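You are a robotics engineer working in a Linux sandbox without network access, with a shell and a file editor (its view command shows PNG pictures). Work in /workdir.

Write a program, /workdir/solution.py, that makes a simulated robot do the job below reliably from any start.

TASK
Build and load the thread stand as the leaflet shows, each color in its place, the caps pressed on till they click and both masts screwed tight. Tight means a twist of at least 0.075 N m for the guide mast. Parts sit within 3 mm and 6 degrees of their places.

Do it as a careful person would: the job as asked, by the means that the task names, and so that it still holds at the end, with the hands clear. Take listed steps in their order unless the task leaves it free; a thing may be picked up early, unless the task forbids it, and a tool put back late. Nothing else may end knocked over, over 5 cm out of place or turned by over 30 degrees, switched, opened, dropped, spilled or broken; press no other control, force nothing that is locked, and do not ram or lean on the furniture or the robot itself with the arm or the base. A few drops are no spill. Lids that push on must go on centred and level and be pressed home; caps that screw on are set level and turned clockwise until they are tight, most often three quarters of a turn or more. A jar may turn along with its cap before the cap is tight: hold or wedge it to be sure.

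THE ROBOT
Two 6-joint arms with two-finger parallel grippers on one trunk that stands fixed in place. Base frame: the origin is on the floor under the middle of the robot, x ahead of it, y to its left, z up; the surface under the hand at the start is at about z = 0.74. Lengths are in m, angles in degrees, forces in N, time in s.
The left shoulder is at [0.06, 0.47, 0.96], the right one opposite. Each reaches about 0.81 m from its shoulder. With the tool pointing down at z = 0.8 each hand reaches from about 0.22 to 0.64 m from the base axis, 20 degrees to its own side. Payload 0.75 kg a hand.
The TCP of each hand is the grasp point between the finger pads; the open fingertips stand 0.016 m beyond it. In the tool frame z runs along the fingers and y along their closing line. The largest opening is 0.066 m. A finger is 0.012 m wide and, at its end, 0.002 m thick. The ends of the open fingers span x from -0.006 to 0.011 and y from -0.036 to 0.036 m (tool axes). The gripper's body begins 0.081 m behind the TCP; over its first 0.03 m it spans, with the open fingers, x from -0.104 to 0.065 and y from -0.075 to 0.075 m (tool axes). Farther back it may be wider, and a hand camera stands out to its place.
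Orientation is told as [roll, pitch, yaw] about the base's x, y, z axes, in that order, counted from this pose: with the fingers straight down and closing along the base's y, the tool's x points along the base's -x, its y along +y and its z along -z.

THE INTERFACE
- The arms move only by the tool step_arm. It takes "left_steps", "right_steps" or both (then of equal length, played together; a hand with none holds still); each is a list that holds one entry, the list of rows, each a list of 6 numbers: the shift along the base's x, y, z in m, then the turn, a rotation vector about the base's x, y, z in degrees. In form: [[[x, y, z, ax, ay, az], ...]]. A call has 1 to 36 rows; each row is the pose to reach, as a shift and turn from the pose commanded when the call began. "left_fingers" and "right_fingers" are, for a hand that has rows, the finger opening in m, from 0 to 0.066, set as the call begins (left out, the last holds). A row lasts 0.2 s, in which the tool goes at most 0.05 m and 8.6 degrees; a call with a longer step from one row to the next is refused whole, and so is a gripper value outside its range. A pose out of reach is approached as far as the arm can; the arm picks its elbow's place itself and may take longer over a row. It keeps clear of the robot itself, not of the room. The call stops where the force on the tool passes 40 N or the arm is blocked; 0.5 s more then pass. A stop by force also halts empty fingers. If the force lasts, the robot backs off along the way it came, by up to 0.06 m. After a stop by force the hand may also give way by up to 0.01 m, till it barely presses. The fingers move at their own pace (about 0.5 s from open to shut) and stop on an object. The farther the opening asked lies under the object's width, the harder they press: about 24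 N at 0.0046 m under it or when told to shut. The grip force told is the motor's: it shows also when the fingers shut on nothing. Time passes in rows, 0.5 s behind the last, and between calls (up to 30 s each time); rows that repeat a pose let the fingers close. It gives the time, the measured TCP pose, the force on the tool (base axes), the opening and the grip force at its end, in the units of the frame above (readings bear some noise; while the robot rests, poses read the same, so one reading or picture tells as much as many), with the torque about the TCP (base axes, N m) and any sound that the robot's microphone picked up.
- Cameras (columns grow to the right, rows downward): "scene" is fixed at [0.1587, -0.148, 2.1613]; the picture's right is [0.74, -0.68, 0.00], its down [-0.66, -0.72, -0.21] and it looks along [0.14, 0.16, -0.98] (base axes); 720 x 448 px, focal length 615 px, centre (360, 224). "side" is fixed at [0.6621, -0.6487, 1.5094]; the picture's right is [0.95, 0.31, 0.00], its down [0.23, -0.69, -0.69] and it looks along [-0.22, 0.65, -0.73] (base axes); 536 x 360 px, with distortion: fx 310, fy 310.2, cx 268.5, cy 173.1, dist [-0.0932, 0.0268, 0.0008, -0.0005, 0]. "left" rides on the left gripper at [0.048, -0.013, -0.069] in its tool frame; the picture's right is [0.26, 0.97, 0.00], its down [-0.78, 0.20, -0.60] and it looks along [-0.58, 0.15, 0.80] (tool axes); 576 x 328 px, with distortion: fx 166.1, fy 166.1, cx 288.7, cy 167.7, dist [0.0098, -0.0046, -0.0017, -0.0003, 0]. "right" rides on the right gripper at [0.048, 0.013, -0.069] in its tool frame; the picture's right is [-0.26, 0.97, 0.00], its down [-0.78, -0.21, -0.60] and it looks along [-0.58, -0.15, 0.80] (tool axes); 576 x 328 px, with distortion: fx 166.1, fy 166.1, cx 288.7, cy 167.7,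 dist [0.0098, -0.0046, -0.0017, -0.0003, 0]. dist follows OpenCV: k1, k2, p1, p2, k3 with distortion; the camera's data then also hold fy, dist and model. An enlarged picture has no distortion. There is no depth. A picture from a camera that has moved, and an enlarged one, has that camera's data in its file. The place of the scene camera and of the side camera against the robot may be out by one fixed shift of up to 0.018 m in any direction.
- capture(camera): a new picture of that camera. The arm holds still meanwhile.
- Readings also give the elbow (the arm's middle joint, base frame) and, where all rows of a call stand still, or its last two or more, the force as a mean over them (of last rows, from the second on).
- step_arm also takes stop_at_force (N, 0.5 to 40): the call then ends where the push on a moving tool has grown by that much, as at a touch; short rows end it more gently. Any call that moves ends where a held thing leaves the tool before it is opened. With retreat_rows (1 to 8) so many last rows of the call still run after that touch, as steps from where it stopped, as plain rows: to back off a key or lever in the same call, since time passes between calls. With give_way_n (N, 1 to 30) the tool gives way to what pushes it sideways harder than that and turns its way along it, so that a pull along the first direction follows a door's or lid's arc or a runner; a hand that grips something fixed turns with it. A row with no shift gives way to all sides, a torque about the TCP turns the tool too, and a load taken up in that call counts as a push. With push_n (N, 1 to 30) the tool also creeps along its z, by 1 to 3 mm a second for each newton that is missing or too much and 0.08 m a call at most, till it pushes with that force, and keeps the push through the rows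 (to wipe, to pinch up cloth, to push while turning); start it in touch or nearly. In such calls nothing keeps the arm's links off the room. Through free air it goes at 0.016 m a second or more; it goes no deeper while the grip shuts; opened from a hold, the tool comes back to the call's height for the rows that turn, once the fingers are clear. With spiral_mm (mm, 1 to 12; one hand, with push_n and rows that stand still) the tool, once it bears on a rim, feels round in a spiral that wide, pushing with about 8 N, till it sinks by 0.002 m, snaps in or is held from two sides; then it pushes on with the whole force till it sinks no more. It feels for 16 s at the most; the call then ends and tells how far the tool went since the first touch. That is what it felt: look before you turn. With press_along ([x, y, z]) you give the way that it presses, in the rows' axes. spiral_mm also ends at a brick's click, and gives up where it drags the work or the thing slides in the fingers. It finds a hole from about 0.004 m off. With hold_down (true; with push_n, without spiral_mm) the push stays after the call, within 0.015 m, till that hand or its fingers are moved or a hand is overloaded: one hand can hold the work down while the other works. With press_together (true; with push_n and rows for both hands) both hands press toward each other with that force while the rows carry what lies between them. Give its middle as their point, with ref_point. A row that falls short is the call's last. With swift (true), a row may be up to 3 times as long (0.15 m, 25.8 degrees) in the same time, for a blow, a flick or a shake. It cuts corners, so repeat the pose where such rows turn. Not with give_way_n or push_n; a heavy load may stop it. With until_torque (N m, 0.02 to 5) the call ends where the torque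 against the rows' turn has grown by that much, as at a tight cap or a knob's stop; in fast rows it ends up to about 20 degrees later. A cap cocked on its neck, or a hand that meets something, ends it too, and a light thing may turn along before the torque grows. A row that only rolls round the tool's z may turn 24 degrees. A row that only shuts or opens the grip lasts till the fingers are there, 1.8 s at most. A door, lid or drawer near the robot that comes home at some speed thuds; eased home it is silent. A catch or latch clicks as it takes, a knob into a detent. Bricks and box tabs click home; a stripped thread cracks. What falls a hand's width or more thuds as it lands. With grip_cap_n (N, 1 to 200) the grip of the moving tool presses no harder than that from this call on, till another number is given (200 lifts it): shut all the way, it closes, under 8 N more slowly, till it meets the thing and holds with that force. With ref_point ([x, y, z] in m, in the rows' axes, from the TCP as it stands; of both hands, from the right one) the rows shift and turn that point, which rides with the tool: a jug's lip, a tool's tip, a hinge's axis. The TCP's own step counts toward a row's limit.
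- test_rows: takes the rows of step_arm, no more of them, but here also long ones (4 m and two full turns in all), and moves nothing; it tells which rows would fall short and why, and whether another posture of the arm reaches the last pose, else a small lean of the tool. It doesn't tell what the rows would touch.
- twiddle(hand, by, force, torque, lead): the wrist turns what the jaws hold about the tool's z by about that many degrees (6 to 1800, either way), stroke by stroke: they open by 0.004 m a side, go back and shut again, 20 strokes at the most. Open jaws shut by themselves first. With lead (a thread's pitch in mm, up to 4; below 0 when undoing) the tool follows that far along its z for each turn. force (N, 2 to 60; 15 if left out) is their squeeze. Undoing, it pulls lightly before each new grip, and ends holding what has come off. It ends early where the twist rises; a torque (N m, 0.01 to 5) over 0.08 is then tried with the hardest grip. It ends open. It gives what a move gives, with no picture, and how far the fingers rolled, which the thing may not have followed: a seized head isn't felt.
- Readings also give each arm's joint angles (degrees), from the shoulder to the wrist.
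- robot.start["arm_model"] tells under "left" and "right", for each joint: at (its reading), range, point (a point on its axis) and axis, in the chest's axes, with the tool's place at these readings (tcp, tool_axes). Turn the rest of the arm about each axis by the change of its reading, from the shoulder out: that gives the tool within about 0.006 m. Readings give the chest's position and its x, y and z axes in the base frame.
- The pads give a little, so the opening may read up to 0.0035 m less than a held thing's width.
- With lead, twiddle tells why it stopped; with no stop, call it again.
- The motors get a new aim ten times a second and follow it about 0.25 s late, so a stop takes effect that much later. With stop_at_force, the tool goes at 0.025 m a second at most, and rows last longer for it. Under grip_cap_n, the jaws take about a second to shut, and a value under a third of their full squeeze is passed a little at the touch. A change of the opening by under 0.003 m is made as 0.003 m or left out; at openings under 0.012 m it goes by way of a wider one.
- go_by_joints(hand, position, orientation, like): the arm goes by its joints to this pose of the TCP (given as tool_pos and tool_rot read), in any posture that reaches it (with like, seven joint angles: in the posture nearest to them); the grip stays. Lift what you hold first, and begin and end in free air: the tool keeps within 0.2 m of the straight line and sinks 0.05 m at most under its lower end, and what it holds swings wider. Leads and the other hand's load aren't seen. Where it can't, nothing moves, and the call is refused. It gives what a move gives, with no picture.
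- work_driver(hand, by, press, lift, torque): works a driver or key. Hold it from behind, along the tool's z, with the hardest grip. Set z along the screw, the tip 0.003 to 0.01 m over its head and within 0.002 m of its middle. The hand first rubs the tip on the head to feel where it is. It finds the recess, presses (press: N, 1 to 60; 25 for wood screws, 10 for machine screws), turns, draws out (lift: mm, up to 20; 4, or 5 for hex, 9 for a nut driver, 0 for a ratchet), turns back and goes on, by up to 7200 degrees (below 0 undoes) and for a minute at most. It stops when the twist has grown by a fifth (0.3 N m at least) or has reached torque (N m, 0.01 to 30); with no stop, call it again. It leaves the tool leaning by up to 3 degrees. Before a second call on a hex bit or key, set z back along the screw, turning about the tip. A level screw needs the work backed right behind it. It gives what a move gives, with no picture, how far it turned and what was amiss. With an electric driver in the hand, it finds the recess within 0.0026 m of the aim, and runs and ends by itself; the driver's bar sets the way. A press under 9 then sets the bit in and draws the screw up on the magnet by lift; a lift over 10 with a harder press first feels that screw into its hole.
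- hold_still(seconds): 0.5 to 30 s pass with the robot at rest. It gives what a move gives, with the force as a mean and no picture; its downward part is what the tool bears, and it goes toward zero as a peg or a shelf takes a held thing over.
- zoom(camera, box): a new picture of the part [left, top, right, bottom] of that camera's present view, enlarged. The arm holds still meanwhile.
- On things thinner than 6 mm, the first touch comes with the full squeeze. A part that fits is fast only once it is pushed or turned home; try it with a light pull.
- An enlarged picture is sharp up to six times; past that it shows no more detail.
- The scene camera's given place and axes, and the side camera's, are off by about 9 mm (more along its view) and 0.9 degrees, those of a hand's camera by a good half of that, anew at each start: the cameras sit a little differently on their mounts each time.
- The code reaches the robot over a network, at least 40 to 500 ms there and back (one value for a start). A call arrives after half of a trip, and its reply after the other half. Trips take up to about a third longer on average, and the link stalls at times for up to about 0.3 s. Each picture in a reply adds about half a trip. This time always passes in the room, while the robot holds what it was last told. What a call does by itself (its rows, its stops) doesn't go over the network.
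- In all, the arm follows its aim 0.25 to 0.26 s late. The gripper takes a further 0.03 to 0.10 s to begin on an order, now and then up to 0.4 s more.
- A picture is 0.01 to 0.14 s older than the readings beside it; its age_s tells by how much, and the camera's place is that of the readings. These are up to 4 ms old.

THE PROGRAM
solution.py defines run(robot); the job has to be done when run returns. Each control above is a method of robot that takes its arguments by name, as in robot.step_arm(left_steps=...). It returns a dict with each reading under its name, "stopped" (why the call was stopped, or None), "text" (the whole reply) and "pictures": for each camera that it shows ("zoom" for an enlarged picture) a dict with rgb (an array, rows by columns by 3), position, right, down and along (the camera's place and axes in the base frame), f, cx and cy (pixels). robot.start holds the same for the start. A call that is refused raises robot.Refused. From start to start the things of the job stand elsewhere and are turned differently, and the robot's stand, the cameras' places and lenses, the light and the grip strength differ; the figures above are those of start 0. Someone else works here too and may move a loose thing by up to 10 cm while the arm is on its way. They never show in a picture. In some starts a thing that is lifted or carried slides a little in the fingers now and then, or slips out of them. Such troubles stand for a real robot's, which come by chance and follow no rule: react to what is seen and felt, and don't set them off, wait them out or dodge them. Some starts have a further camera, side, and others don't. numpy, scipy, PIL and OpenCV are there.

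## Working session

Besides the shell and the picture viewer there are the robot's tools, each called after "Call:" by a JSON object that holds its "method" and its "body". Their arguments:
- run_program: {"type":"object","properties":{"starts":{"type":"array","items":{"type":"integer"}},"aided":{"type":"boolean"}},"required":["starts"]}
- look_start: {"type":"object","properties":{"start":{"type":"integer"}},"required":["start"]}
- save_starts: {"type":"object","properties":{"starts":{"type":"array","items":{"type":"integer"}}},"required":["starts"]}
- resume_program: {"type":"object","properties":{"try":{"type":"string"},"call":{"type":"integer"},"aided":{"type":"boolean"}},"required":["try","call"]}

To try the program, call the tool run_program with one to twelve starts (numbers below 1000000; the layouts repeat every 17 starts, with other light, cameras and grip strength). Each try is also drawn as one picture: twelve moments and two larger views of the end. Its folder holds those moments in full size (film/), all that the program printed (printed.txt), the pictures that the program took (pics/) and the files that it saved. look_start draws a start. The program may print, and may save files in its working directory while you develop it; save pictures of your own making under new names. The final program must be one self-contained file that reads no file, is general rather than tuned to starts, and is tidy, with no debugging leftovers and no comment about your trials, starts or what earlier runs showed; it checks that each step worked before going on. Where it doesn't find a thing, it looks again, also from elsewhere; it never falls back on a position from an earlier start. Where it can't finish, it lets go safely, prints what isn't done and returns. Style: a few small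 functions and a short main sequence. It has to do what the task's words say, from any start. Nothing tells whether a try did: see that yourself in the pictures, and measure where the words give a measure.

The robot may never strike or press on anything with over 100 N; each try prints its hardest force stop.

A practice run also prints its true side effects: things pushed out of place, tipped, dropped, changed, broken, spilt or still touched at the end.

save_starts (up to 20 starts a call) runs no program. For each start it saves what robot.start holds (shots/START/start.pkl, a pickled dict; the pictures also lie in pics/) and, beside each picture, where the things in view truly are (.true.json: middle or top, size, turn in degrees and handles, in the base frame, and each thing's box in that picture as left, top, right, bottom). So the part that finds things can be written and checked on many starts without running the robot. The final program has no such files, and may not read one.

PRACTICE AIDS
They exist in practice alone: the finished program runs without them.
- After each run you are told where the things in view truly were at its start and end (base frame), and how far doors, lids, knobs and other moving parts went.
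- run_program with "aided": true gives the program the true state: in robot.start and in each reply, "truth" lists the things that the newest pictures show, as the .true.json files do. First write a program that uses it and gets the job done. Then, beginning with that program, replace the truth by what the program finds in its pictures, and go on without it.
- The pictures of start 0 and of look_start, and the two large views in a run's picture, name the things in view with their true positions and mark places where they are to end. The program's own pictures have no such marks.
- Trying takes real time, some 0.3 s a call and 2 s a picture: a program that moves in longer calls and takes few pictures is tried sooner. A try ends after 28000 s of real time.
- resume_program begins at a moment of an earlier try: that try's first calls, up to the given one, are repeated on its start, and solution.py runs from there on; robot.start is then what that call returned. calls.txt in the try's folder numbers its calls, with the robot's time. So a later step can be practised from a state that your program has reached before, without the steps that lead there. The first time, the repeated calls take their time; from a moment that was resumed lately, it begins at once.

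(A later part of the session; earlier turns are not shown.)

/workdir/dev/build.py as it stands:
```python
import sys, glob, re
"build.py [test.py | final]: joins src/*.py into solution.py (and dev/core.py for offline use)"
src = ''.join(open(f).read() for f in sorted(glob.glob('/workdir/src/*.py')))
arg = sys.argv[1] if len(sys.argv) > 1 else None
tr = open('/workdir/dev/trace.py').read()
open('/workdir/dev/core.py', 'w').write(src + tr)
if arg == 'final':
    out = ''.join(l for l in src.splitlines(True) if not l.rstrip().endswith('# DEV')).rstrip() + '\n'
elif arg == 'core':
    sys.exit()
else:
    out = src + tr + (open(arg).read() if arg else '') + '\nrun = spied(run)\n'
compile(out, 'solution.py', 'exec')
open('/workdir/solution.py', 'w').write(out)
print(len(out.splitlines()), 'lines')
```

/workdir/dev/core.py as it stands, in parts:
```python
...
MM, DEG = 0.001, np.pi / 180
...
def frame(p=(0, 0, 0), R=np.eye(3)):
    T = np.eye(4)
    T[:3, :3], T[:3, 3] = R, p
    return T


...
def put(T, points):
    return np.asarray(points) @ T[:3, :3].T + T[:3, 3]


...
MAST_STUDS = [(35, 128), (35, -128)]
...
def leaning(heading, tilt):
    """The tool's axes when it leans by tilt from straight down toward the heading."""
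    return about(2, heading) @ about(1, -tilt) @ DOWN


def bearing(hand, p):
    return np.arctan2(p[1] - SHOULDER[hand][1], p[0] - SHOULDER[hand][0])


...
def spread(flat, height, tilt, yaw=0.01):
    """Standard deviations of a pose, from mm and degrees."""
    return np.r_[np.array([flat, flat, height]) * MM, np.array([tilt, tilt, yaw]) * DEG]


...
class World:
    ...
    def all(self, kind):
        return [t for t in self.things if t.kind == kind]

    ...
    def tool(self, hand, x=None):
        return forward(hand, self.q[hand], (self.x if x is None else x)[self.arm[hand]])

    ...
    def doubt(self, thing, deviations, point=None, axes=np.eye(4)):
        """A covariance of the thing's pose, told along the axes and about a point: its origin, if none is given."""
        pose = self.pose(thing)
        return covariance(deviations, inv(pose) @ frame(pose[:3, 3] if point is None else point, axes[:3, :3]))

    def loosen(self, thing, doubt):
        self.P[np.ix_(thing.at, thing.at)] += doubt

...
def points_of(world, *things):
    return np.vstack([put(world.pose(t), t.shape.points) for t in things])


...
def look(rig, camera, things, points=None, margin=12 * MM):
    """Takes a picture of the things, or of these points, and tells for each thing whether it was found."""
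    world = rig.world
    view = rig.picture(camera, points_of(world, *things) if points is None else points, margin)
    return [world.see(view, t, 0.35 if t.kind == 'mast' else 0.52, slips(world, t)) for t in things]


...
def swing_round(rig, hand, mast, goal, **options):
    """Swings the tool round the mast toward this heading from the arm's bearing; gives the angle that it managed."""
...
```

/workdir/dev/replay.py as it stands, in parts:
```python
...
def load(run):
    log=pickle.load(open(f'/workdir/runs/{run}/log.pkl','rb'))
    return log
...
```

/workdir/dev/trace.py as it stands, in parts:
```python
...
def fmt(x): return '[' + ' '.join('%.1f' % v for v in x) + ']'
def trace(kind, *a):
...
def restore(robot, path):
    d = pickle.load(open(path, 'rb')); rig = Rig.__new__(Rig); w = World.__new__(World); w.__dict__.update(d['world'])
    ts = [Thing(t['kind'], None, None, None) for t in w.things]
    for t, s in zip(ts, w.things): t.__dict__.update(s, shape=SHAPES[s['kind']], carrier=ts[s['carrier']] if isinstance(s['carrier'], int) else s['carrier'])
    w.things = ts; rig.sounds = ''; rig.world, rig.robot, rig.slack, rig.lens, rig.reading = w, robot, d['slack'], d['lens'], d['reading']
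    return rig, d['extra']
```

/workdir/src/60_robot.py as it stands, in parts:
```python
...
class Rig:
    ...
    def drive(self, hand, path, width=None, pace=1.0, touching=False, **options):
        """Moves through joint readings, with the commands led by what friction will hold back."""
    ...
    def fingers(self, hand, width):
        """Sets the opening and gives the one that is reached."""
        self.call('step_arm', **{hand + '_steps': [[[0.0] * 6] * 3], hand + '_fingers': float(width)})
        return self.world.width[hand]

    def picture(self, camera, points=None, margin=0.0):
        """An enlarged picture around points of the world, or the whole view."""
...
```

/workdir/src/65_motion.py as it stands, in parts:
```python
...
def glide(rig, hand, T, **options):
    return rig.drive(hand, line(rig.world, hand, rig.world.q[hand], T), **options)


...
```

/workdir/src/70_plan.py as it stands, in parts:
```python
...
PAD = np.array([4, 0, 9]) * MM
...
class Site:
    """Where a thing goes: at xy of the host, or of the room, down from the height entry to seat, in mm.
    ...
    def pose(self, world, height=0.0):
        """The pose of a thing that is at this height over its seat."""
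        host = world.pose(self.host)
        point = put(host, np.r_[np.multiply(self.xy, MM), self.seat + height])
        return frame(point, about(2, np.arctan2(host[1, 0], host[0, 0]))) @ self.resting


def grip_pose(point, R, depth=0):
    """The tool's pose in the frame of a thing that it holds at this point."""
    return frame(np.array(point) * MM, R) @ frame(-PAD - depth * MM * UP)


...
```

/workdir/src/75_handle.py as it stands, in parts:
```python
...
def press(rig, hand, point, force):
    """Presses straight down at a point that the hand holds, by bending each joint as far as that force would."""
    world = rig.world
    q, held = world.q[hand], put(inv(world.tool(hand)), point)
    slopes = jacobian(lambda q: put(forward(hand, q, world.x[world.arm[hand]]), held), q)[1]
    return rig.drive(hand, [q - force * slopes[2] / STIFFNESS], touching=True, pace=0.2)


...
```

```bash
cd /workdir; grep -h "TEXT" runs/029_start*/trace.txt | cut -c1-150 | head; cat > /tmp/g.py <<'EOF'
import pickle,glob,re,numpy as np
np.set_printoptions(linewidth=200,suppress=True,precision=2)
for s in (35,41,39):
    log=pickle.load(open('/workdir/runs/029_start%d/log.pkl'%s,'rb'))
    T=open('/workdir/runs/029_start%d/trace.txt'%s).read().splitlines()
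    dr={int(l.split()[1][1:]):l for l in T if l.startswith('   drive')}
    st=[l for l in T if ' stroke ' in l]
    print('start',s)
    for i,l in enumerate(st):
        n=int(l.split()[0][1:]); gap=float(l.split()[8].rstrip(']')); shut=int(l.split()[2])
        if (gap<0.35 or not shut) :
            h='left' if ' l t' in dr[n] else 'right'; r=log[n-1][2]
            print(n,h[0],shut,'g',r[h+'_gripper_force'],'w',r[h+'_width'],'T',r[h+'_torque'],'F',r[h+'_ft_force'],re.search(r'slack (\[.*?\])',dr[n-1]).group(1),'q',np.round(np.delete(r[h+'_joint angles'],2)).astype(int)[3:])
EOF
python /tmp/g.py
```

```text
start 35
141 l 1 g 32.9 w 0.0127 T [0.31, 0.13, 0.13] F [11.7, -10.4, 0.6] [-0.08 -1.4   0.93  0.11 -0.7   0.6 ] q [ 3 42  0]
148 l 1 g 33.1 w 0.0127 T [-0.07, -0.27, 0.14] F [5.1, -3.6, -3.6] [-0.05 -1.12  0.35 -0.04 -0.14  0.81] q [ 3 41  0]
155 l 1 g 33.9 w 0.0127 T [0.25, 0.1, 0.13] F [9.6, -9.7, -1.5] [-0.05 -1.35  0.8   0.17 -0.48  0.78] q [ 3 42  0]
161 l 0 g 0.1 w 0.0318 T [0.16, 0.12, 0.0] F [9.4, -10.0, -1.9] [ 0.02 -1.58  0.88  0.41 -0.38 -0.16] q [ 3 42  0]
265 r 1 g 33.1 w 0.0127 T [0.01, 0.19, 0.03] F [9.9, 4.8, -4.6] [ 0.09 -0.8  -0.24  0.12  0.33 -0.21] q [ 0 36  5]
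279 r 1 g 32.6 w 0.0127 T [0.12, 0.06, 0.04] F [8.3, 4.7, -5.3] [ 0.04 -1.07  0.32  0.27  0.1  -0.14] q [-1 37  5]
286 r 1 g 33.0 w 0.0127 T [-0.06, 0.36, 0.03] F [10.6, 6.5, -3.6] [-0.06 -1.17  0.47  0.54 -0.05 -0.5 ] q [ 0 36  5]
293 r 1 g 33.0 w 0.0127 T [-0.06, 0.35, 0.03] F [11.4, 6.6, -2.7] [ 0.03 -1.15  0.48 -0.02 -0.18  0.21] q [ 0 36  4]
299 r 0 g 0.1 w 0.0316 T [0.2, -0.22, -0.02] F [4.4, 1.8, -5.7] [ 0.03 -1.02  0.46  0.16 -0.19 -0.16] q [-1 36  5]
306 r 1 g 33.6 w 0.0127 T [-0.16, 0.28, 0.07] F [12.0, 6.6, -2.9] [ 0.17 -1.2   0.63 -0.31 -0.47  0.57] q [ 0 37  4]
312 r 0 g 0.1 w 0.0316 T [-0.1, 0.29, 0.0] F [12.0, 5.8, -2.5] [-0.02 -1.04  0.45  0.21  0.12 -0.01] q [ 0 36  4]
319 r 1 g 32.7 w 0.0127 T [-0.1, 0.31, 0.02] F [12.8, 6.3, -3.9] [ 0.03 -0.96  0.08  0.26  0.3   0.09] q [ 0 37  4]
325 r 0 g 0.0 w 0.0316 T [-0.09, 0.28, 0.0] F [12.9, 6.0, -1.6] [ 0.11 -0.96  0.45 -0.14  0.15  0.54] q [ 0 36  4]
332 r 1 g 33.5 w 0.0127 T [-0.11, 0.3, 0.05] F [12.7, 6.9, -3.0] [ 0.   -1.16  0.6   0.18 -0.48 -0.04] q [ 0 37  4]
338 r 0 g 0.2 w 0.0316 T [-0.11, 0.3, -0.02] F [11.9, 6.6, -1.7] [ 0.15 -0.73  0.13 -0.24  0.26  0.28] q [-1 36  4]
345 r 1 g 33.2 w 0.0127 T [-0.09, 0.21, 0.04] F [10.8, 5.8, -3.8] [-0.09 -0.89  0.12  0.68 -0.01 -0.6 ] q [ 0 37  4]
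351 r 0 g 0.1 w 0.0316 T [-0.12, 0.27, -0.01] F [12.8, 6.6, -2.4] [ 0.04 -0.84  0.29  0.14 -0.01  0.02] q [-1 36  5]
358 r 1 g 32.8 w 0.0127 T [-0.11, 0.35, 0.0] F [12.4, 6.3, -2.4] [ 0.06 -1.21  0.62  0.15 -0.37  0.06] q [ 0 37  4]
364 r 0 g 0.0 w 0.0316 T [-0.03, 0.16, 0.0] F [12.0, 6.9, -2.8] [ 0.01 -0.93  0.29 -0.03  0.3   0.02] q [-1 36  5]
371 r 1 g 33.2 w 0.0127 T [-0.04, 0.28, 0.04] F [10.9, 6.2, -1.8] [ 0.02 -1.06  0.4   0.25 -0.22  0.09] q [ 0 37  4]
377 r 0 g 0.0 w 0.0316 T [0.03, 0.1, -0.06] F [8.8, 5.3, -2.2] [ 0.06 -0.91  0.43 -0.16  0.07  0.13] q [-1 36  5]
start 41
160 l 1 g 32.5 w 0.0127 T [0.18, 0.14, 0.0] F [9.3, -8.2, -0.2] [ 0.18 -1.25  0.73  0.4  -0.67 -0.08] q [ 1 36  0]
167 l 1 g 33.5 w 0.0127 T [0.22, 0.19, 0.04] F [11.1, -8.6, -2.4] [ 0.07 -1.    0.17  0.08  0.02  0.15] q [ 0 36  0]
173 l 0 g 0.0 w 0.0316 T [0.15, 0.16, -0.02] F [10.2, -8.3, -3.0] [ 0.09 -1.1   0.27 -0.29 -0.2   0.59] q [ 1 35  0]
180 l 1 g 33.7 w 0.0127 T [0.26, 0.13, 0.07] F [9.0, -8.3, -3.5] [ 0.19 -1.07  0.31  0.01 -0.3   0.19] q [ 1 36  0]
186 l 0 g 0.1 w 0.0316 T [0.15, 0.17, -0.03] F [10.1, -6.8, -2.6] [-0.   -1.09 -0.06  0.36  0.3  -0.44] q [ 2 35 -1]
326 r 1 g 33.4 w 0.0127 T [-0.03, 0.11, 0.1] F [8.2, 5.5, -4.0] [ 0.01 -1.12  0.33  0.86  0.01 -0.45] q [-4 28  2]
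333 r 1 g 33.3 w 0.0127 T [-0.11, 0.26, 0.14] F [11.5, 9.5, -3.0] [ 0.04 -1.01  0.15  1.03  0.17 -0.61] q [-4 27  2]
340 r 1 g 32.7 w 0.0127 T [-0.14, 0.19, 0.16] F [10.6, 9.0, 0.5] [ 0.13 -1.1   0.33  0.35  0.2  -0.02] q [-4 27  2]
346 r 0 g 0.0 w 0.0319 T [-0.19, 0.24, -0.02] F [10.9, 9.5, -2.7] [ 0.14 -1.2   0.48 -0.03 -0.18  0.51] q [-3 27  1]
start 39
155 l 1 g 26.1 w 0.013 T [0.24, 0.04, 0.01] F [11.4, -12.2, 0.1] [-0.12 -1.13  0.49  0.68 -0.37 -0.51] q [ 0 50  0]
162 l 1 g 25.8 w 0.0127 T [-0.04, -0.27, 0.11] F [6.6, -7.1, -2.6] [-0.25 -1.13  0.49  0.98 -0.1  -0.48] q [ 1 50  0]
169 l 1 g 25.7 w 0.0127 T [0.32, 0.02, 0.11] F [11.3, -12.0, -0.8] [-0.2  -1.39  0.98  0.6  -0.41  0.02] q [ 1 50  0]
176 l 1 g 26.1 w 0.0127 T [0.16, 0.0, 0.13] F [8.7, -9.6, -3.1] [-0.19 -1.23  0.8   0.32 -0.48  0.34] q [ 0 50  0]
183 l 1 g 26.0 w 0.0127 T [0.32, 0.03, 0.16] F [13.7, -13.7, -0.8] [-0.21 -1.11  0.43  0.64  0.08 -0.08] q [ 0 49  0]
189 l 0 g 0.2 w 0.0317 T [0.24, 0.14, 0.01] F [13.6, -13.8, -0.1] [-0.14 -1.31  0.8   0.29 -0.41  0.09] q [ 0 50  0]
307 r 1 g 26.4 w 0.0127 T [-0.09, 0.22, 0.13] F [10.7, 5.5, -3.8] [ 0.07 -0.96  0.07 -0.15  0.4   0.8 ] q [-6 33  0]
314 r 1 g 25.7 w 0.0127 T [0.11, -0.06, 0.18] F [8.3, 4.1, -4.2] [-0.13 -1.04  0.14  0.43  0.27  0.1 ] q [-5 34  0]
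321 r 1 g 25.4 w 0.0127 T [-0.05, 0.33, 0.14] F [10.5, 6.4, -3.1] [-0.14 -1.12  0.3   0.52  0.11  0.24] q [-6 34  1]
327 r 0 g 0.0 w 0.0319 T [-0.13, 0.27, -0.06] F [12.2, 5.4, -1.8] [ 0.08 -0.81  0.25 -0.14  0.17  0.23] q [-5 34  0]
```

```bash
cd /workdir; cat > dev/t_torque.py <<'EOF'
def run(robot):
    rig,ex=restore(robot,'/workdir/runs/029_start35/ck_guide.pkl'); w=rig.world; base=w.all('base')[0]
    m=min(w.all('mast'),key=lambda m:w.pose(m)[1,3]); hand='right'; site=Site(base, MAST_STUDS[1], 35, 21, 5)
    for tilt,dx,dz,height in ((25,0,0,105),(25,0,6,105),(25,0,-4,105),(25,3,0,105),(25,-3,0,105),(25,0,0,140),(45,0,0,105),(0,0,0,105)):
        p=w.pose(m)[:3,3]
        rel=lambda:frame(site.pose(w)[:3,3])@grip_pose([0,0,height],leaning(bearing(hand,p)+30*DEG,tilt*DEG))@frame([dx*MM,0,dz*MM])
        def again():
            w.loosen(base, w.doubt(base, spread(1.5, 0, 0, 0.5), p)); look(rig,hand,[base,m],points_of(w,m),25*MM); glide(rig,hand,rel())
        glide(rig,hand,rel()); out=[]; ws=[]
        for shut in (1,0,1,0,1):
            again()
            if shut: rig.fingers(hand,0); ws.append(w.width[hand]/MM)
            swing_round(rig,hand,m,0,touching=shut); out.append(rig.reading[hand+'_torque'][2])
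            if shut and len(out)==1: rig.picture(hand,put(w.tool(hand),[PAD]),25*MM)
            rig.fingers(hand,.032); swing_round(rig,hand,m,30*DEG)
        print(tilt,dx,dz,height,out,'diff %.3f'%(np.mean(out[::2])-np.mean(out[1::2])),fmt(ws))
    for way,tq in ((-1,.04),(-1,.06),(-1,.08),(-1,.10),(-1,.13),(-1,.16),(1,.04),(1,.04),(1,.04)):
        again(); rig.fingers(hand,0); q=w.q[hand]
        axis=frame(p); T=w.tool(hand)
        try: swing_round(rig,hand,m,(30+way*45)*DEG,touching=True,until_torque=tq); print(way,tq,'no stop',rig.reading[hand+'_torque'])
        except Failed: print(way,tq,'stop at %.0f'%((w.q[hand]-q)[5]/DEG))
        rig.fingers(hand,.032); swing_round(rig,hand,m,30*DEG)
EOF
python dev/build.py dev/t_torque.py
```

```text
1643 lines
```

Call:
{"method": "resume_program", "body": {"try": "029_start35", "call": 381}}

```text
start 35: the program ran to its end; ended at 1228 s after 294 calls; force stops 0; side effects: none; picture: runs/030_start35/film.png
truly, at the start (base frame, m): thread stand base middle [0.468, -0.067, 0.759], turned -86.0 degrees; cone pin middle [0.537, -0.292, 0.791], turned -98.0 degrees; cone seat middle [0.313, -0.073, 0.756], turned 101.0 degrees; thread cone middle [0.563, 0.15, 0.775], turned -128.0 degrees; cone pin middle [0.53, -0.342, 0.791], turned -98.0 degrees; cone seat middle [0.519, 0.311, 0.756], turned -73.0 degrees; thread cone middle [0.392, 0.209, 0.775], turned -57.0 degrees; cone pin middle [0.523, -0.391, 0.791], turned -98.0 degrees; cone seat middle [0.352, 0.389, 0.756], turned 32.0 degrees; thread cone middle [0.701, -0.107, 0.775], turned -55.0 degrees; spool pin middle [0.484, -0.31, 0.784], turned -98.0 degrees; thread reel middle [0.307, 0.097, 0.765], turned 27.0 degrees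; spool pin middle [0.477, -0.36, 0.784], turned -98.0 degrees; thread reel middle [0.334, 0.008, 0.765], turned -139.0 degrees; wound bobbin middle [0.405, -0.358, 0.746], turned -63.0 degrees; thread guide middle [0.604, -0.097, 0.756], turned -87.0 degrees
truly, at the end (base frame, m): thread stand base middle [0.466, -0.068, 0.759], turned -84.0 degrees; cone pin middle [0.537, -0.292, 0.791], turned -98.0 degrees; cone seat middle [0.313, -0.073, 0.756], turned 101.0 degrees; thread cone middle [0.563, 0.15, 0.775], turned -128.0 degrees; cone pin middle [0.53, -0.342, 0.791], turned -98.0 degrees; cone seat middle [0.519, 0.311, 0.756], turned -73.0 degrees; thread cone middle [0.392, 0.209, 0.775], turned -57.0 degrees; cone pin middle [0.523, -0.391, 0.791], turned -98.0 degrees; cone seat middle [0.352, 0.389, 0.756], turned 32.0 degrees; thread cone middle [0.701, -0.107, 0.775], turned -55.0 degrees; spool pin middle [0.484, -0.31, 0.784], turned -98.0 degrees; thread reel middle [0.307, 0.097, 0.765], turned 27.0 degrees; spool pin middle [0.477, -0.36, 0.784], turned -98.0 degrees; thread reel middle [0.334, 0.008, 0.765], turned -139.0 degrees; wound bobbin middle [0.405, -0.358, 0.746], turned -63.0 degrees; thread guide middle [0.604, -0.097, 0.756], turned -87.0 degrees
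25 0 0 105 [0.07, -0.01, 0.01, -0.02, 0.04] diff 0.055 [12.7 12.7 12.7]
25 0 6 105 [-0.04, 0.0, -0.01, 0.0, -0.04] diff -0.030 [12.6 12.7 12.7]
25 0 -4 105 [0.03, -0.01, 0.01, -0.01, 0.02] diff 0.030 [12.7 12.7 12.7]
25 3 0 105 [0.06, -0.02, 0.06, 0.0, 0.03] diff 0.060 [12.7 12.7 12.7]
25 -3 0 105 [-0.01, 0.0, 0.0, -0.05, -0.03] diff 0.012 [12.6 12.7 12.7]
25 0 0 140 [0.06, 0.0, 0.03, 0.02, 0.04] diff 0.033 [12.7 12.7 12.7]
45 0 0 105 [0.08, 0.02, 0.05, 0.0, 0.01] diff 0.037 [12.7 12.7 12.7]
0 0 0 105 [0.09, 0.01, 0.08, 0.02, 0.09] diff 0.072 [12.7 12.7 12.7]
-1 0.04 no stop [-0.07, 0.33, 0.18]
-1 0.06 no stop [-0.2, 0.24, 0.22]
-1 0.08 no stop [0.25, -0.22, 0.21]
-1 0.1 no stop [-0.26, 0.11, 0.23]
-1 0.13 no stop [-0.11, 0.27, 0.14]
-1 0.16 no stop [0.05, -0.12, 0.21]
1 0.04 stop at -1
1 0.04 stop at -2
1 0.04 no stop [-0.03, -0.29, -0.02]
real time 953 s, cpu 18 s, calls 294
```

```bash
cd /workdir; cat > dev/t_torque.py <<'EOF'
def run(robot):
    rig,ex=restore(robot,'/workdir/runs/029_start35/ck_guide.pkl'); w=rig.world; base=w.all('base')[0]
    m=min(w.all('mast'),key=lambda m:w.pose(m)[1,3]); hand='right'; site=Site(base, MAST_STUDS[1], 35, 21, 5)
    for tilt,dx,dz,height in ((25,0,0,125),):
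        p=w.pose(m)[:3,3]
        rel=lambda:frame(site.pose(w)[:3,3])@grip_pose([0,0,height],leaning(bearing(hand,p)+h0*DEG,tilt*DEG))@frame([dx*MM,0,dz*MM])
        def again():
            w.loosen(base, w.doubt(base, spread(1.5, 0, 0, 0.5), p)); look(rig,hand,[base,m],points_of(w,m),25*MM); glide(rig,hand,rel())
        h0=30
        for k in range(4):
            glide(rig,hand,rel()); again(); rig.picture(hand,put(w.pose(m),[[0,0,.167]]),10*MM)
            rig.fingers(hand,0); swing_round(rig,hand,m,(30-(6,6,10,20)[k])*DEG,touching=True); print(rig.reading[hand+'_torque']); rig.fingers(hand,.032)
        h0=0; glide(rig,hand,rel()); again(); rig.fingers(hand,0)
        for f in (0,5,10,15,20,25,30):
            press(rig,hand,put(w.tool(hand),PAD),f); print('press',f,fmt(w.tool(hand)[:3,3]/MM),rig.reading[hand+'_ft_force'],rig.reading[hand+'_gripper_force'])
        rig.drive(hand,[w.q[hand]]); rig.fingers(hand,.032)
EOF
python dev/build.py dev/t_torque.py; ls runs/030_start35/pics | head -12
```

```text
1637 lines
431_zoom.json
431_zoom.png
433_zoom.json
433_zoom.png
437_zoom.json
437_zoom.png
440_zoom.json
440_zoom.png
446_zoom.json
446_zoom.png
452_zoom.json
452_zoom.png
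```

Call:
{"method": "resume_program", "body": {"try": "029_start35", "call": 381}}

```text
start 35: the program ran to its end; ended at 852 s after 37 calls; force stops 0; side effects: none; picture: runs/031_start35/film.png
truly, at the start (base frame, m): thread stand base middle [0.468, -0.067, 0.759], turned -86.0 degrees; cone pin middle [0.537, -0.292, 0.791], turned -98.0 degrees; cone seat middle [0.313, -0.073, 0.756], turned 101.0 degrees; thread cone middle [0.563, 0.15, 0.775], turned -128.0 degrees; cone pin middle [0.53, -0.342, 0.791], turned -98.0 degrees; cone seat middle [0.519, 0.311, 0.756], turned -73.0 degrees; thread cone middle [0.392, 0.209, 0.775], turned -57.0 degrees; cone pin middle [0.523, -0.391, 0.791], turned -98.0 degrees; cone seat middle [0.352, 0.389, 0.756], turned 32.0 degrees; thread cone middle [0.701, -0.107, 0.775], turned -55.0 degrees; spool pin middle [0.484, -0.31, 0.784], turned -98.0 degrees; thread reel middle [0.307, 0.097, 0.765], turned 27.0 degrees; spool pin middle [0.477, -0.36, 0.784], turned -98.0 degrees; thread reel middle [0.334, 0.008, 0.765], turned -139.0 degrees; wound bobbin middle [0.405, -0.358, 0.746], turned -63.0 degrees; thread guide middle [0.604, -0.097, 0.756], turned -87.0 degrees
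truly, at the end (base frame, m): thread stand base middle [0.464, -0.066, 0.759], turned -84.0 degrees; cone pin middle [0.537, -0.292, 0.791], turned -98.0 degrees; cone seat middle [0.313, -0.073, 0.756], turned 101.0 degrees; thread cone middle [0.563, 0.15, 0.775], turned -128.0 degrees; cone pin middle [0.53, -0.342, 0.791], turned -98.0 degrees; cone seat middle [0.519, 0.311, 0.756], turned -73.0 degrees; thread cone middle [0.392, 0.209, 0.775], turned -57.0 degrees; cone pin middle [0.523, -0.391, 0.791], turned -98.0 degrees; cone seat middle [0.352, 0.389, 0.756], turned 32.0 degrees; thread cone middle [0.701, -0.107, 0.775], turned -55.0 degrees; spool pin middle [0.484, -0.31, 0.784], turned -98.0 degrees; thread reel middle [0.307, 0.097, 0.765], turned 27.0 degrees; spool pin middle [0.477, -0.36, 0.784], turned -98.0 degrees; thread reel middle [0.334, 0.008, 0.765], turned -139.0 degrees; wound bobbin middle [0.405, -0.358, 0.746], turned -63.0 degrees; thread guide middle [0.604, -0.097, 0.756], turned -87.0 degrees
EXC Failed('the right hand was stopped: stopped in row 7 (right hand): the held thing left the tool; the commanded pose is now the measured one')
[-0.07, 0.37, 0.12]
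[-0.07, 0.31, 0.14]
[-0.04, 0.26, 0.17]
[-0.01, 0.35, 0.17]
press 0 [512.8 -189.2 895.1] [10.4, 7.2, 0.4] 33.0
press 5 [512.7 -189.3 895.3] [8.5, 4.8, 9.9] 32.9
press 10 [511.6 -189.9 894.5] [7.4, 4.2, 10.4] 32.5
press 15 [507.9 -192.4 890.0] [13.2, 8.8, 11.6] 32.9
<run_path>.Failed: the right hand was stopped: stopped in row 7 (right hand): the held thing left the tool; th
real time 42 s, cpu 2 s, calls 37
```

```bash
cd /workdir && wc -l src/* && cat src/10_geometry.py src/20_parts.py src/30_kinematics.py
```

```text
  211 src/10_geometry.py
   50 src/20_parts.py
   70 src/30_kinematics.py
  142 src/40_vision.py
  176 src/50_world.py
  122 src/60_robot.py
   99 src/65_motion.py
  145 src/66_survey.py
   96 src/68_look.py
  158 src/70_plan.py
  104 src/75_handle.py
   75 src/77_fasten.py
  102 src/80_job.py
 1550 total
"""Builds and loads the thread stand.

Edge models of the parts are fitted to enlarged pictures. One Kalman filter turns these fits into the
places of all things and into the errors of the arms and cameras; the arms are steered by that estimate.
"""
import heapq
from collections import namedtuple
from functools import cached_property, lru_cache
from itertools import permutations, product

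import cv2
import numpy as np
from scipy.spatial.transform import Rotation

MM, DEG = 0.001, np.pi / 180
TABLE = 0.74
UP = np.array([0.0, 0.0, 1.0])
norm = np.linalg.norm


class Failed(Exception):
    """A step didn't work."""


# ---------------------------------------------------------------- frames and solids

def frame(p=(0, 0, 0), R=np.eye(3)):
    T = np.eye(4)
    T[:3, :3], T[:3, 3] = R, p
    return T


def inv(T):
    return frame(-T[:3, :3].T @ T[:3, 3], T[:3, :3].T)


def put(T, points):
    return np.asarray(points) @ T[:3, :3].T + T[:3, 3]


def turn(vector):
    return cv2.Rodrigues(np.asarray(vector, float))[0]


def twist(x):
    return frame(x[:3], turn(x[3:6]))


def untwist(T):
    return np.r_[T[:3, 3], Rotation.from_matrix(T[:3, :3]).as_rotvec()]


def unit(v):
    return v / (norm(v, axis=-1, keepdims=True) + 1e-12)


def raised(T, height):
    return frame([0, 0, height]) @ T


def jacobian(f, x, columns=None, step=1e-5):
    value = f(x)
    J = np.zeros((len(value), len(x)))
    for i in range(len(x)) if columns is None else columns:
        nudged = x.copy()
        nudged[i] += step
        J[:, i] = (f(nudged) - value) / step
    return value, J


def circle(r, z, gap):
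    a = np.linspace(0, 2 * np.pi, max(10, int(2 * np.pi * r / gap)), endpoint=False)
    return np.c_[r * np.cos(a), r * np.sin(a), z + 0 * a, -np.sin(a), np.cos(a), 0 * a]


class Lathe:
    """A solid turned about z, from its (radius, height) profile in mm, with bores (radius, height, chamfer)."""

    def __init__(self, profile, bores=(), at=(0, 0, 0)):
        self.profile, self.bores = np.reshape(profile, (-1, 2)) * MM, np.reshape(bores, (-1, 3)) * MM
        self.at = np.array(at) * MM
        bands = np.c_[self.profile[:-1], self.profile[1:]]
        self.bands = bands[bands[:, 3] > bands[:, 1]]

    def edges(self, eye, gap):
        """Points and tangents of its circles and of its outline as seen from eye."""
        eye = eye - self.at
        found = [circle(r, z, gap) for r, z in self.profile]
        for r, z, chamfer in self.bores:
            mouth, throat = circle(r + abs(chamfer), z, gap), circle(r, z - chamfer, gap)
            throat[:, :3] += (eye - throat[:, :3]) * chamfer / (eye[2] - z + chamfer + 1e-9)
            found += [mouth, throat[norm(throat[:, :2], axis=1) < r + 0.7 * abs(chamfer)]]
        for r0, z0, r1, z1 in self.bands:
            cos = (r0 + (r1 - r0) / (z1 - z0) * (eye[2] - z0)) / (norm(eye[:2]) + 1e-9)
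            if abs(cos) < 1 and z1 - z0 > 0.7 * gap:
                for a in np.arctan2(eye[1], eye[0]) + np.arccos(cos) * np.array([1, -1]):
                    out = np.array([np.cos(a), np.sin(a), 0])
                    found.append(along(r0 * out + z0 * UP, r1 * out + z1 * UP, gap))
        return np.vstack(found) + np.r_[self.at, 0, 0, 0]

    def hides(self, eye, points, grow):
        """Which of the points lie behind it."""
        d, p = eye - points + 1e-9, points - self.at
        r0, z0, r1, z1 = self.bands.T[:, :, None]
        ta, tb = (z0 - grow - p[:, 2]) / d[:, 2], (z1 + grow - p[:, 2]) / d[:, 2]
        first, last = np.maximum(np.minimum(ta, tb), 0), np.minimum(np.maximum(ta, tb), 1)
        slope = (r1 - r0) / (z1 - z0)
        r, dr = r0 + grow + slope * (p[:, 2] - z0), slope * d[:, 2]
        a = d[:, 0] ** 2 + d[:, 1] ** 2 - dr ** 2
        b = p[:, 0] * d[:, 0] + p[:, 1] * d[:, 1] - r * dr
        c = p[:, 0] ** 2 + p[:, 1] ** 2 - r ** 2
        nearest = np.clip(-b / np.maximum(a, 1e-12), first, np.maximum(first, last))
        inside = np.min([a * t * t + 2 * b * t + c for t in (first, last, nearest)], 0) < 0
        return ((first < last) & inside).any(0)

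    def distance(self, points):
        p = points - self.at
        r0, z0, r1, z1 = self.bands.T[:, :, None]
        z = np.clip(p[:, 2], z0, z1)
        out = np.hypot(p[:, 0], p[:, 1]) - r0 - (r1 - r0) * (z - z0) / (z1 - z0)
        return np.hypot(np.maximum(out, 0), p[:, 2] - z).min(0, initial=1.0)

    def surface(self, gap):
        rings = [np.zeros((0, 3))]
        for r0, z0, r1, z1 in self.bands:
            a = np.linspace(0, 2 * np.pi, max(6, int(2 * np.pi * r0 / gap)), endpoint=False)
            for t in np.linspace(0, 1, 2 + int((z1 - z0) / gap)):
                r = r0 + t * (r1 - r0)
                rings.append(np.c_[r * np.cos(a), r * np.sin(a), z0 + t * (z1 - z0) + 0 * a])
        return np.vstack(rings) + self.at


class Wedge:
    """A solid between two upright rectangles (x0, x1, y0, y1, z) in mm."""

    def __init__(self, low, high):
        self.corners = np.array([[[[x, y, e[4]] for x in e[:2]] for y in e[2:4]] for e in (low, high)]) * MM
        faces = [np.take(self.corners, side, axis) for axis in range(3) for side in range(2)]
        normals = unit(np.array([np.cross(f[1, 1] - f[0, 0], f[1, 0] - f[0, 1]) for f in faces]))
        middles = np.array([f.mean((0, 1)) for f in faces])
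        self.normals = normals * np.sign(((middles - middles.mean(0)) * normals).sum(1))[:, None]
        self.offsets = (self.normals * middles).sum(1)

    def edges(self, eye, gap):
        ends = [np.moveaxis(self.corners, axis, 2).reshape(4, 2, 3) for axis in range(3)]
        return np.vstack([along(a, b, 1.5 * gap) for a, b in np.vstack(ends)])

    def hides(self, eye, points, grow):
        rate = (eye - points) @ self.normals.T + 1e-12
        t = (self.offsets + grow - points @ self.normals.T) / rate
        return np.where(rate < 0, t, 0).max(1, initial=0) < np.where(rate > 0, t, 1).min(1, initial=1)

    def distance(self, points):
        return norm(np.maximum(points @ self.normals.T - self.offsets, 0), axis=1)

    def surface(self, gap):
        grid = self.corners
        for axis in range(3):
            a, b = np.split(grid, 2, axis)
            steps = np.linspace(0, 1, 2 + int(norm(b - a, axis=-1).max() / gap))
            grid = np.concatenate([a + t * (b - a) for t in steps], axis)
        shell = np.ones(grid.shape[:3], bool)
        shell[1:-1, 1:-1, 1:-1] = False
        return grid[shell]


def box(x0, x1, y0, y1, z0, z1):
    return Wedge((x0, x1, y0, y1, z0), (x0, x1, y0, y1, z1))


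def along(a, b, gap):
    n = max(1, int(norm(b - a) / gap + 0.3))
    return np.c_[a + np.outer((np.arange(n) + 0.5) / n, b - a), np.tile(unit(b - a), (n, 1))]


class Shape:
    """A union of solids."""

    def __init__(self, *solids):
        self.solids = solids
        self.points = np.vstack([s.surface(9 * MM) for s in solids])
        self.middle, self.half = (self.points.max(0) + self.points.min(0)) / 2, np.ptp(self.points, axis=0) / 2
        self.radius = norm(self.points - self.middle, axis=1).max() + 2 * MM

    def hides(self, eye, points, grow=-0.15 * MM):
        hidden = ((self.middle - eye) @ unit(points - eye).T).clip(0) ** 2 > norm(self.middle - eye) ** 2 - self.radius ** 2
        if hidden.any():
            hidden[hidden] = np.any([s.hides(eye, points[hidden], grow) for s in self.solids], 0)
        return hidden

    def edges(self, eye, gap):
        found = np.vstack([s.edges(eye, gap) for s in self.solids])
        found = found[~self.hides(eye, found[:, :3])]
        return found[:, :3], found[:, 3:]

    def distance(self, points):
        return np.min([s.distance(points) for s in self.solids], 0)


class Wire:
    """Bare edges, given by their ends in mm."""

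    def __init__(self, lines):
        self.lines = np.array(lines) * MM
        self.points = self.lines.reshape(-1, 3)
        self.middle = self.points.mean(0)

    def edges(self, eye, gap):
        found = np.vstack([along(a, b, gap) for a, b in self.lines])
        return found[:, :3], found[:, 3:]


# ---------------------------------------------------------------- the parts, each with its origin under its middle

BASE_TOP, REST_TOP, PIN_FOOT = 21, 12, 8
CONE_HOLES = [(35, 70), (35, 0), (35, -70)]
SPOOL_HOLES = [(-35, 70), (-35, -70)]
MAST_STUDS = [(35, 128), (35, -128)]
BOBBIN_STUD = (-35, 0)
BLOCK_HOLES = {'cone pin': [(25, 50), (25, 0), (25, -50)], 'spool pin': [(-25, 25), (-25, -25)]}

SHAPES = {
    'base': Shape(box(-69.8, 69.8, -149.8, 149.8, 1.8, BASE_TOP - 0.2),
                  *[Lathe([], [(4.2, BASE_TOP, 1.2)], (x, y, 0)) for x, y in CONE_HOLES + SPOOL_HOLES],
                  *[Lathe([(3, 0), (3, 13), (2, 14)], at=(x, y, BASE_TOP)) for x, y in MAST_STUDS],
                  Lathe([(2.8, 0), (2.8, 16), (1.8, 17)], at=(*BOBBIN_STUD, BASE_TOP))),
    'block': Shape(box(-50, 50, -75, 75, 0, 24),
                   *[Lathe([], [(5.6, 24, 0)], (x, y, 0)) for holes in BLOCK_HOLES.values() for x, y in holes]),
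    'cone pin': Shape(Lathe([(2.8, 0), (4, 1.2), (4, 88.8), (2.8, 90)])),
    'spool pin': Shape(Lathe([(2.8, 0), (4, 1.2), (4, 65), (3, 65), (3, 75), (2, 76)])),
    'seat': Shape(Lathe([(23, 0), (23, 4), (12.5, 4), (8.85, 32)], [(4.25, 32, 0)])),
    'cone': Shape(Lathe([(21.4, 0), (21.6, 3.8), (16.5, 59.6), (13, 65), (8.65, 65), (8.05, 70)], [(5.85, 70, 0)])),
    'reel': Shape(Lathe([(17, 0), (17, 3), (15.7, 3), (15.7, 47), (17, 47), (17, 50)], [(4.3, 50, 1)])),
    'cap': Shape(Lathe([(18, 0), (18, 3), (8.5, 3), (8.5, 15), (7.5, 16)], [(3.2, 16, 0)])),
    'bobbin': Shape(Lathe([(10.4, 0), (10.4, 0.8), (9.3, 0.8), (9.3, 10.9), (10.4, 10.9), (10.4, 11.7)], [(3.1, 11.7, 1)])),
    'mast': Shape(Lathe([(16, 0), (16, 13.4), (7, 18.8), (7, 160), (4, 160), (4, 173), (3, 174)], [(3.3, 0, -1)])),
    'guide': Shape(box(-11, 11, -142, 142, 0, 8.6), *[Lathe([], [(4.4, 8.6, 0.5)], (0, y, 0)) for _, y in MAST_STUDS],
                   *[Lathe([], [(2.85, 8.6, 0)], (0, y, 0)) for y in (-70, -35, 0, 35, 70)]),
    'rests': Shape(*[box(-30, 30, y - 7, y + 7, -REST_TOP, 0) for y in (95, -95)]),
    'leaflet': Shape(Wedge((0, 8, -215, 215, 0), (150, 158, -215, 215, 265))),
}
ROUND = ('cone pin', 'spool pin', 'seat', 'cone', 'reel', 'cap', 'bobbin', 'mast')

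OPEN = 0.066
PALM = [box(-22, 22, -75, 75, -101, -74), box(-42, 14, -27, 27, -150, -100), box(-30, 30, -40, 40, -215, -140),
        box(-160, -40, -26, 26, -138, -82), box(20, 65, -28, 28, -97, -68)]


def fingers(width, sides=(1, -1)):
    """The solids of the fingers at this opening, in the tool's frame."""
    half = width / MM / 2
    cuts = [(-22, 22, 7.5, 27, -76), (-29, 28, 7, 27, -53), (-23, 26, 5.5, 27, -38), (-2.5, 8.5, 0, 2, 16)]
    return [Wedge(*[(x0, x1, s * (half + y0), s * (half + y1), z) for x0, x1, y0, y1, z in pair])
            for s in sides for pair in zip(cuts, cuts[1:])]


def finger_edges(width):
    """The edges of the fingertips that the hand's own camera sees."""
    lines = [((-0.9, 0, 16), (8.9, 0, 16)), ((-0.9, 0, 16), (-9.5, 2.4, -8)), ((8.9, 2.1, 16), (13, 10.9, -4))]
    return Wire([[(x, s * (width / MM / 2 + y - 0.12), z) for x, y, z in line] for line in lines for s in (1, -1)])


# ---------------------------------------------------------------- kinematics

SIDE = {'left': 1, 'right': -1}
OTHER = {'left': 'right', 'right': 'left'}
SHOULDER = {hand: np.array([0.06, 0.47 * side, 0.96]) for hand, side in SIDE.items()}
UPPER, FOREARM, WRIST = np.array([0.06, 0, 0.3]), 0.3, 0.1997
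FLANGE = np.array([[0, 0, 1.0], [0, 1, 0], [-1, 0, 0]])
DOWN = np.diag([-1.0, 1, -1])
LIMITS = np.array([[-170, 170], [-95, 65], [28, 165], [-150, 150], [-98, 118], [-168, 168]]) * DEG

# An arm's errors: joint zeros, their passing changes, the shoulder's place, link lengths, the camera's seat.
ZEROS, DRIFT, STAND, LINKS, SEAT = slice(0, 6), slice(6, 12), slice(12, 18), slice(18, 20), slice(20, 26)
DRIFT_SPREAD = np.array([0.04, 0.05, 0.06, 0.15, 0.15, 0.15]) * DEG
ARM_SPREAD = np.r_[np.array([1, 1, 1.2, 3, 3, 3]) * DEG, DRIFT_SPREAD, [8 * MM] * 3, [0.3 * DEG] * 3,
                   [1.5 * MM] * 2, [5 * MM] * 3, [0.4 * DEG] * 3]
NO_ERRORS = np.zeros(len(ARM_SPREAD))


def about(axis, angle):
    return turn(np.eye(3)[axis] * angle)


def links(hand, q, errors=NO_ERRORS):
    """Elbow, wrist and tool pose at the joint readings q."""
    q = q + errors[ZEROS] + errors[DRIFT]
    R = turn(errors[STAND][3:]) @ about(2, q[0]) @ about(1, q[1])
    elbow = SHOULDER[hand] + errors[STAND][:3] + R @ (UPPER + errors[LINKS][0] * UP)
    R = R @ about(1, q[2] - np.pi / 2)
    wrist = elbow + R[:, 0] * (FOREARM + errors[LINKS][1])
    R = R @ about(0, q[3]) @ about(1, q[4]) @ about(0, q[5]) @ FLANGE
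    return elbow, wrist, frame(wrist + WRIST * R[:, 2], R)


def forward(hand, q, errors=NO_ERRORS):
    return links(hand, q, errors)[2]


def backward(hand, T, errors=NO_ERRORS, near=np.zeros(6)):
    """The joint readings, nearest to near, for one or many tool poses; the arm is stretched if they are too far."""
    T = inv(frame(SHOULDER[hand] + errors[STAND][:3], turn(errors[STAND][3:]))) @ T
    x, y, z = (T[..., :3, 3] - WRIST * T[..., :3, 2]).T
    elbow, forearm = UPPER + errors[LINKS][0] * UP, FOREARM + errors[LINKS][1]
    upper, crank = norm(elbow), np.arctan2(elbow[0], elbow[2])
    bend = np.arccos(np.clip((x * x + y * y + z * z - upper ** 2 - forearm ** 2) / (2 * upper * forearm), -1, 0.972))
    waist = np.arctan2(y, x)
    lean = np.arctan2(np.hypot(x, y), z) - np.arctan2(forearm * np.sin(bend), upper + forearm * np.cos(bend))
    back = Rotation.from_euler('yz', np.array([lean + bend - np.pi / 2, waist]).T).inv().as_matrix()
    M = np.moveaxis(back @ T[..., :3, :3] @ FLANGE.T, (-2, -1), (0, 1))
    q = [waist, lean - crank, bend + crank, np.arctan2(M[1, 0], -M[2, 0]), np.arccos(np.clip(M[0, 0], -1, 1)),
         np.arctan2(M[0, 1], M[0, 2])]
    q = np.array(q).T
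    q, flipped = [(v - errors[ZEROS] - errors[DRIFT] + np.pi) % (2 * np.pi) - np.pi
                  for v in (q, q * [1, 1, 1, 1, -1, 1] + [0, 0, 0, np.pi, 0, np.pi])]
    return np.where((norm(q - near, axis=-1) <= norm(flipped - near, axis=-1))[..., None], q, flipped)


def joint_room(q):
    """How far the joints are from their limits, and the wrist from lying straight."""
    return np.minimum(np.minimum(q - LIMITS[:, 0], LIMITS[:, 1] - q).min(-1), abs(q[..., 4]) - 7 * DEG)


def leaning(heading, tilt):
    """The tool's axes when it leans by tilt from straight down toward the heading."""
    return about(2, heading) @ about(1, -tilt) @ DOWN


def bearing(hand, p):
    return np.arctan2(p[1] - SHOULDER[hand][1], p[0] - SHOULDER[hand][0])
```

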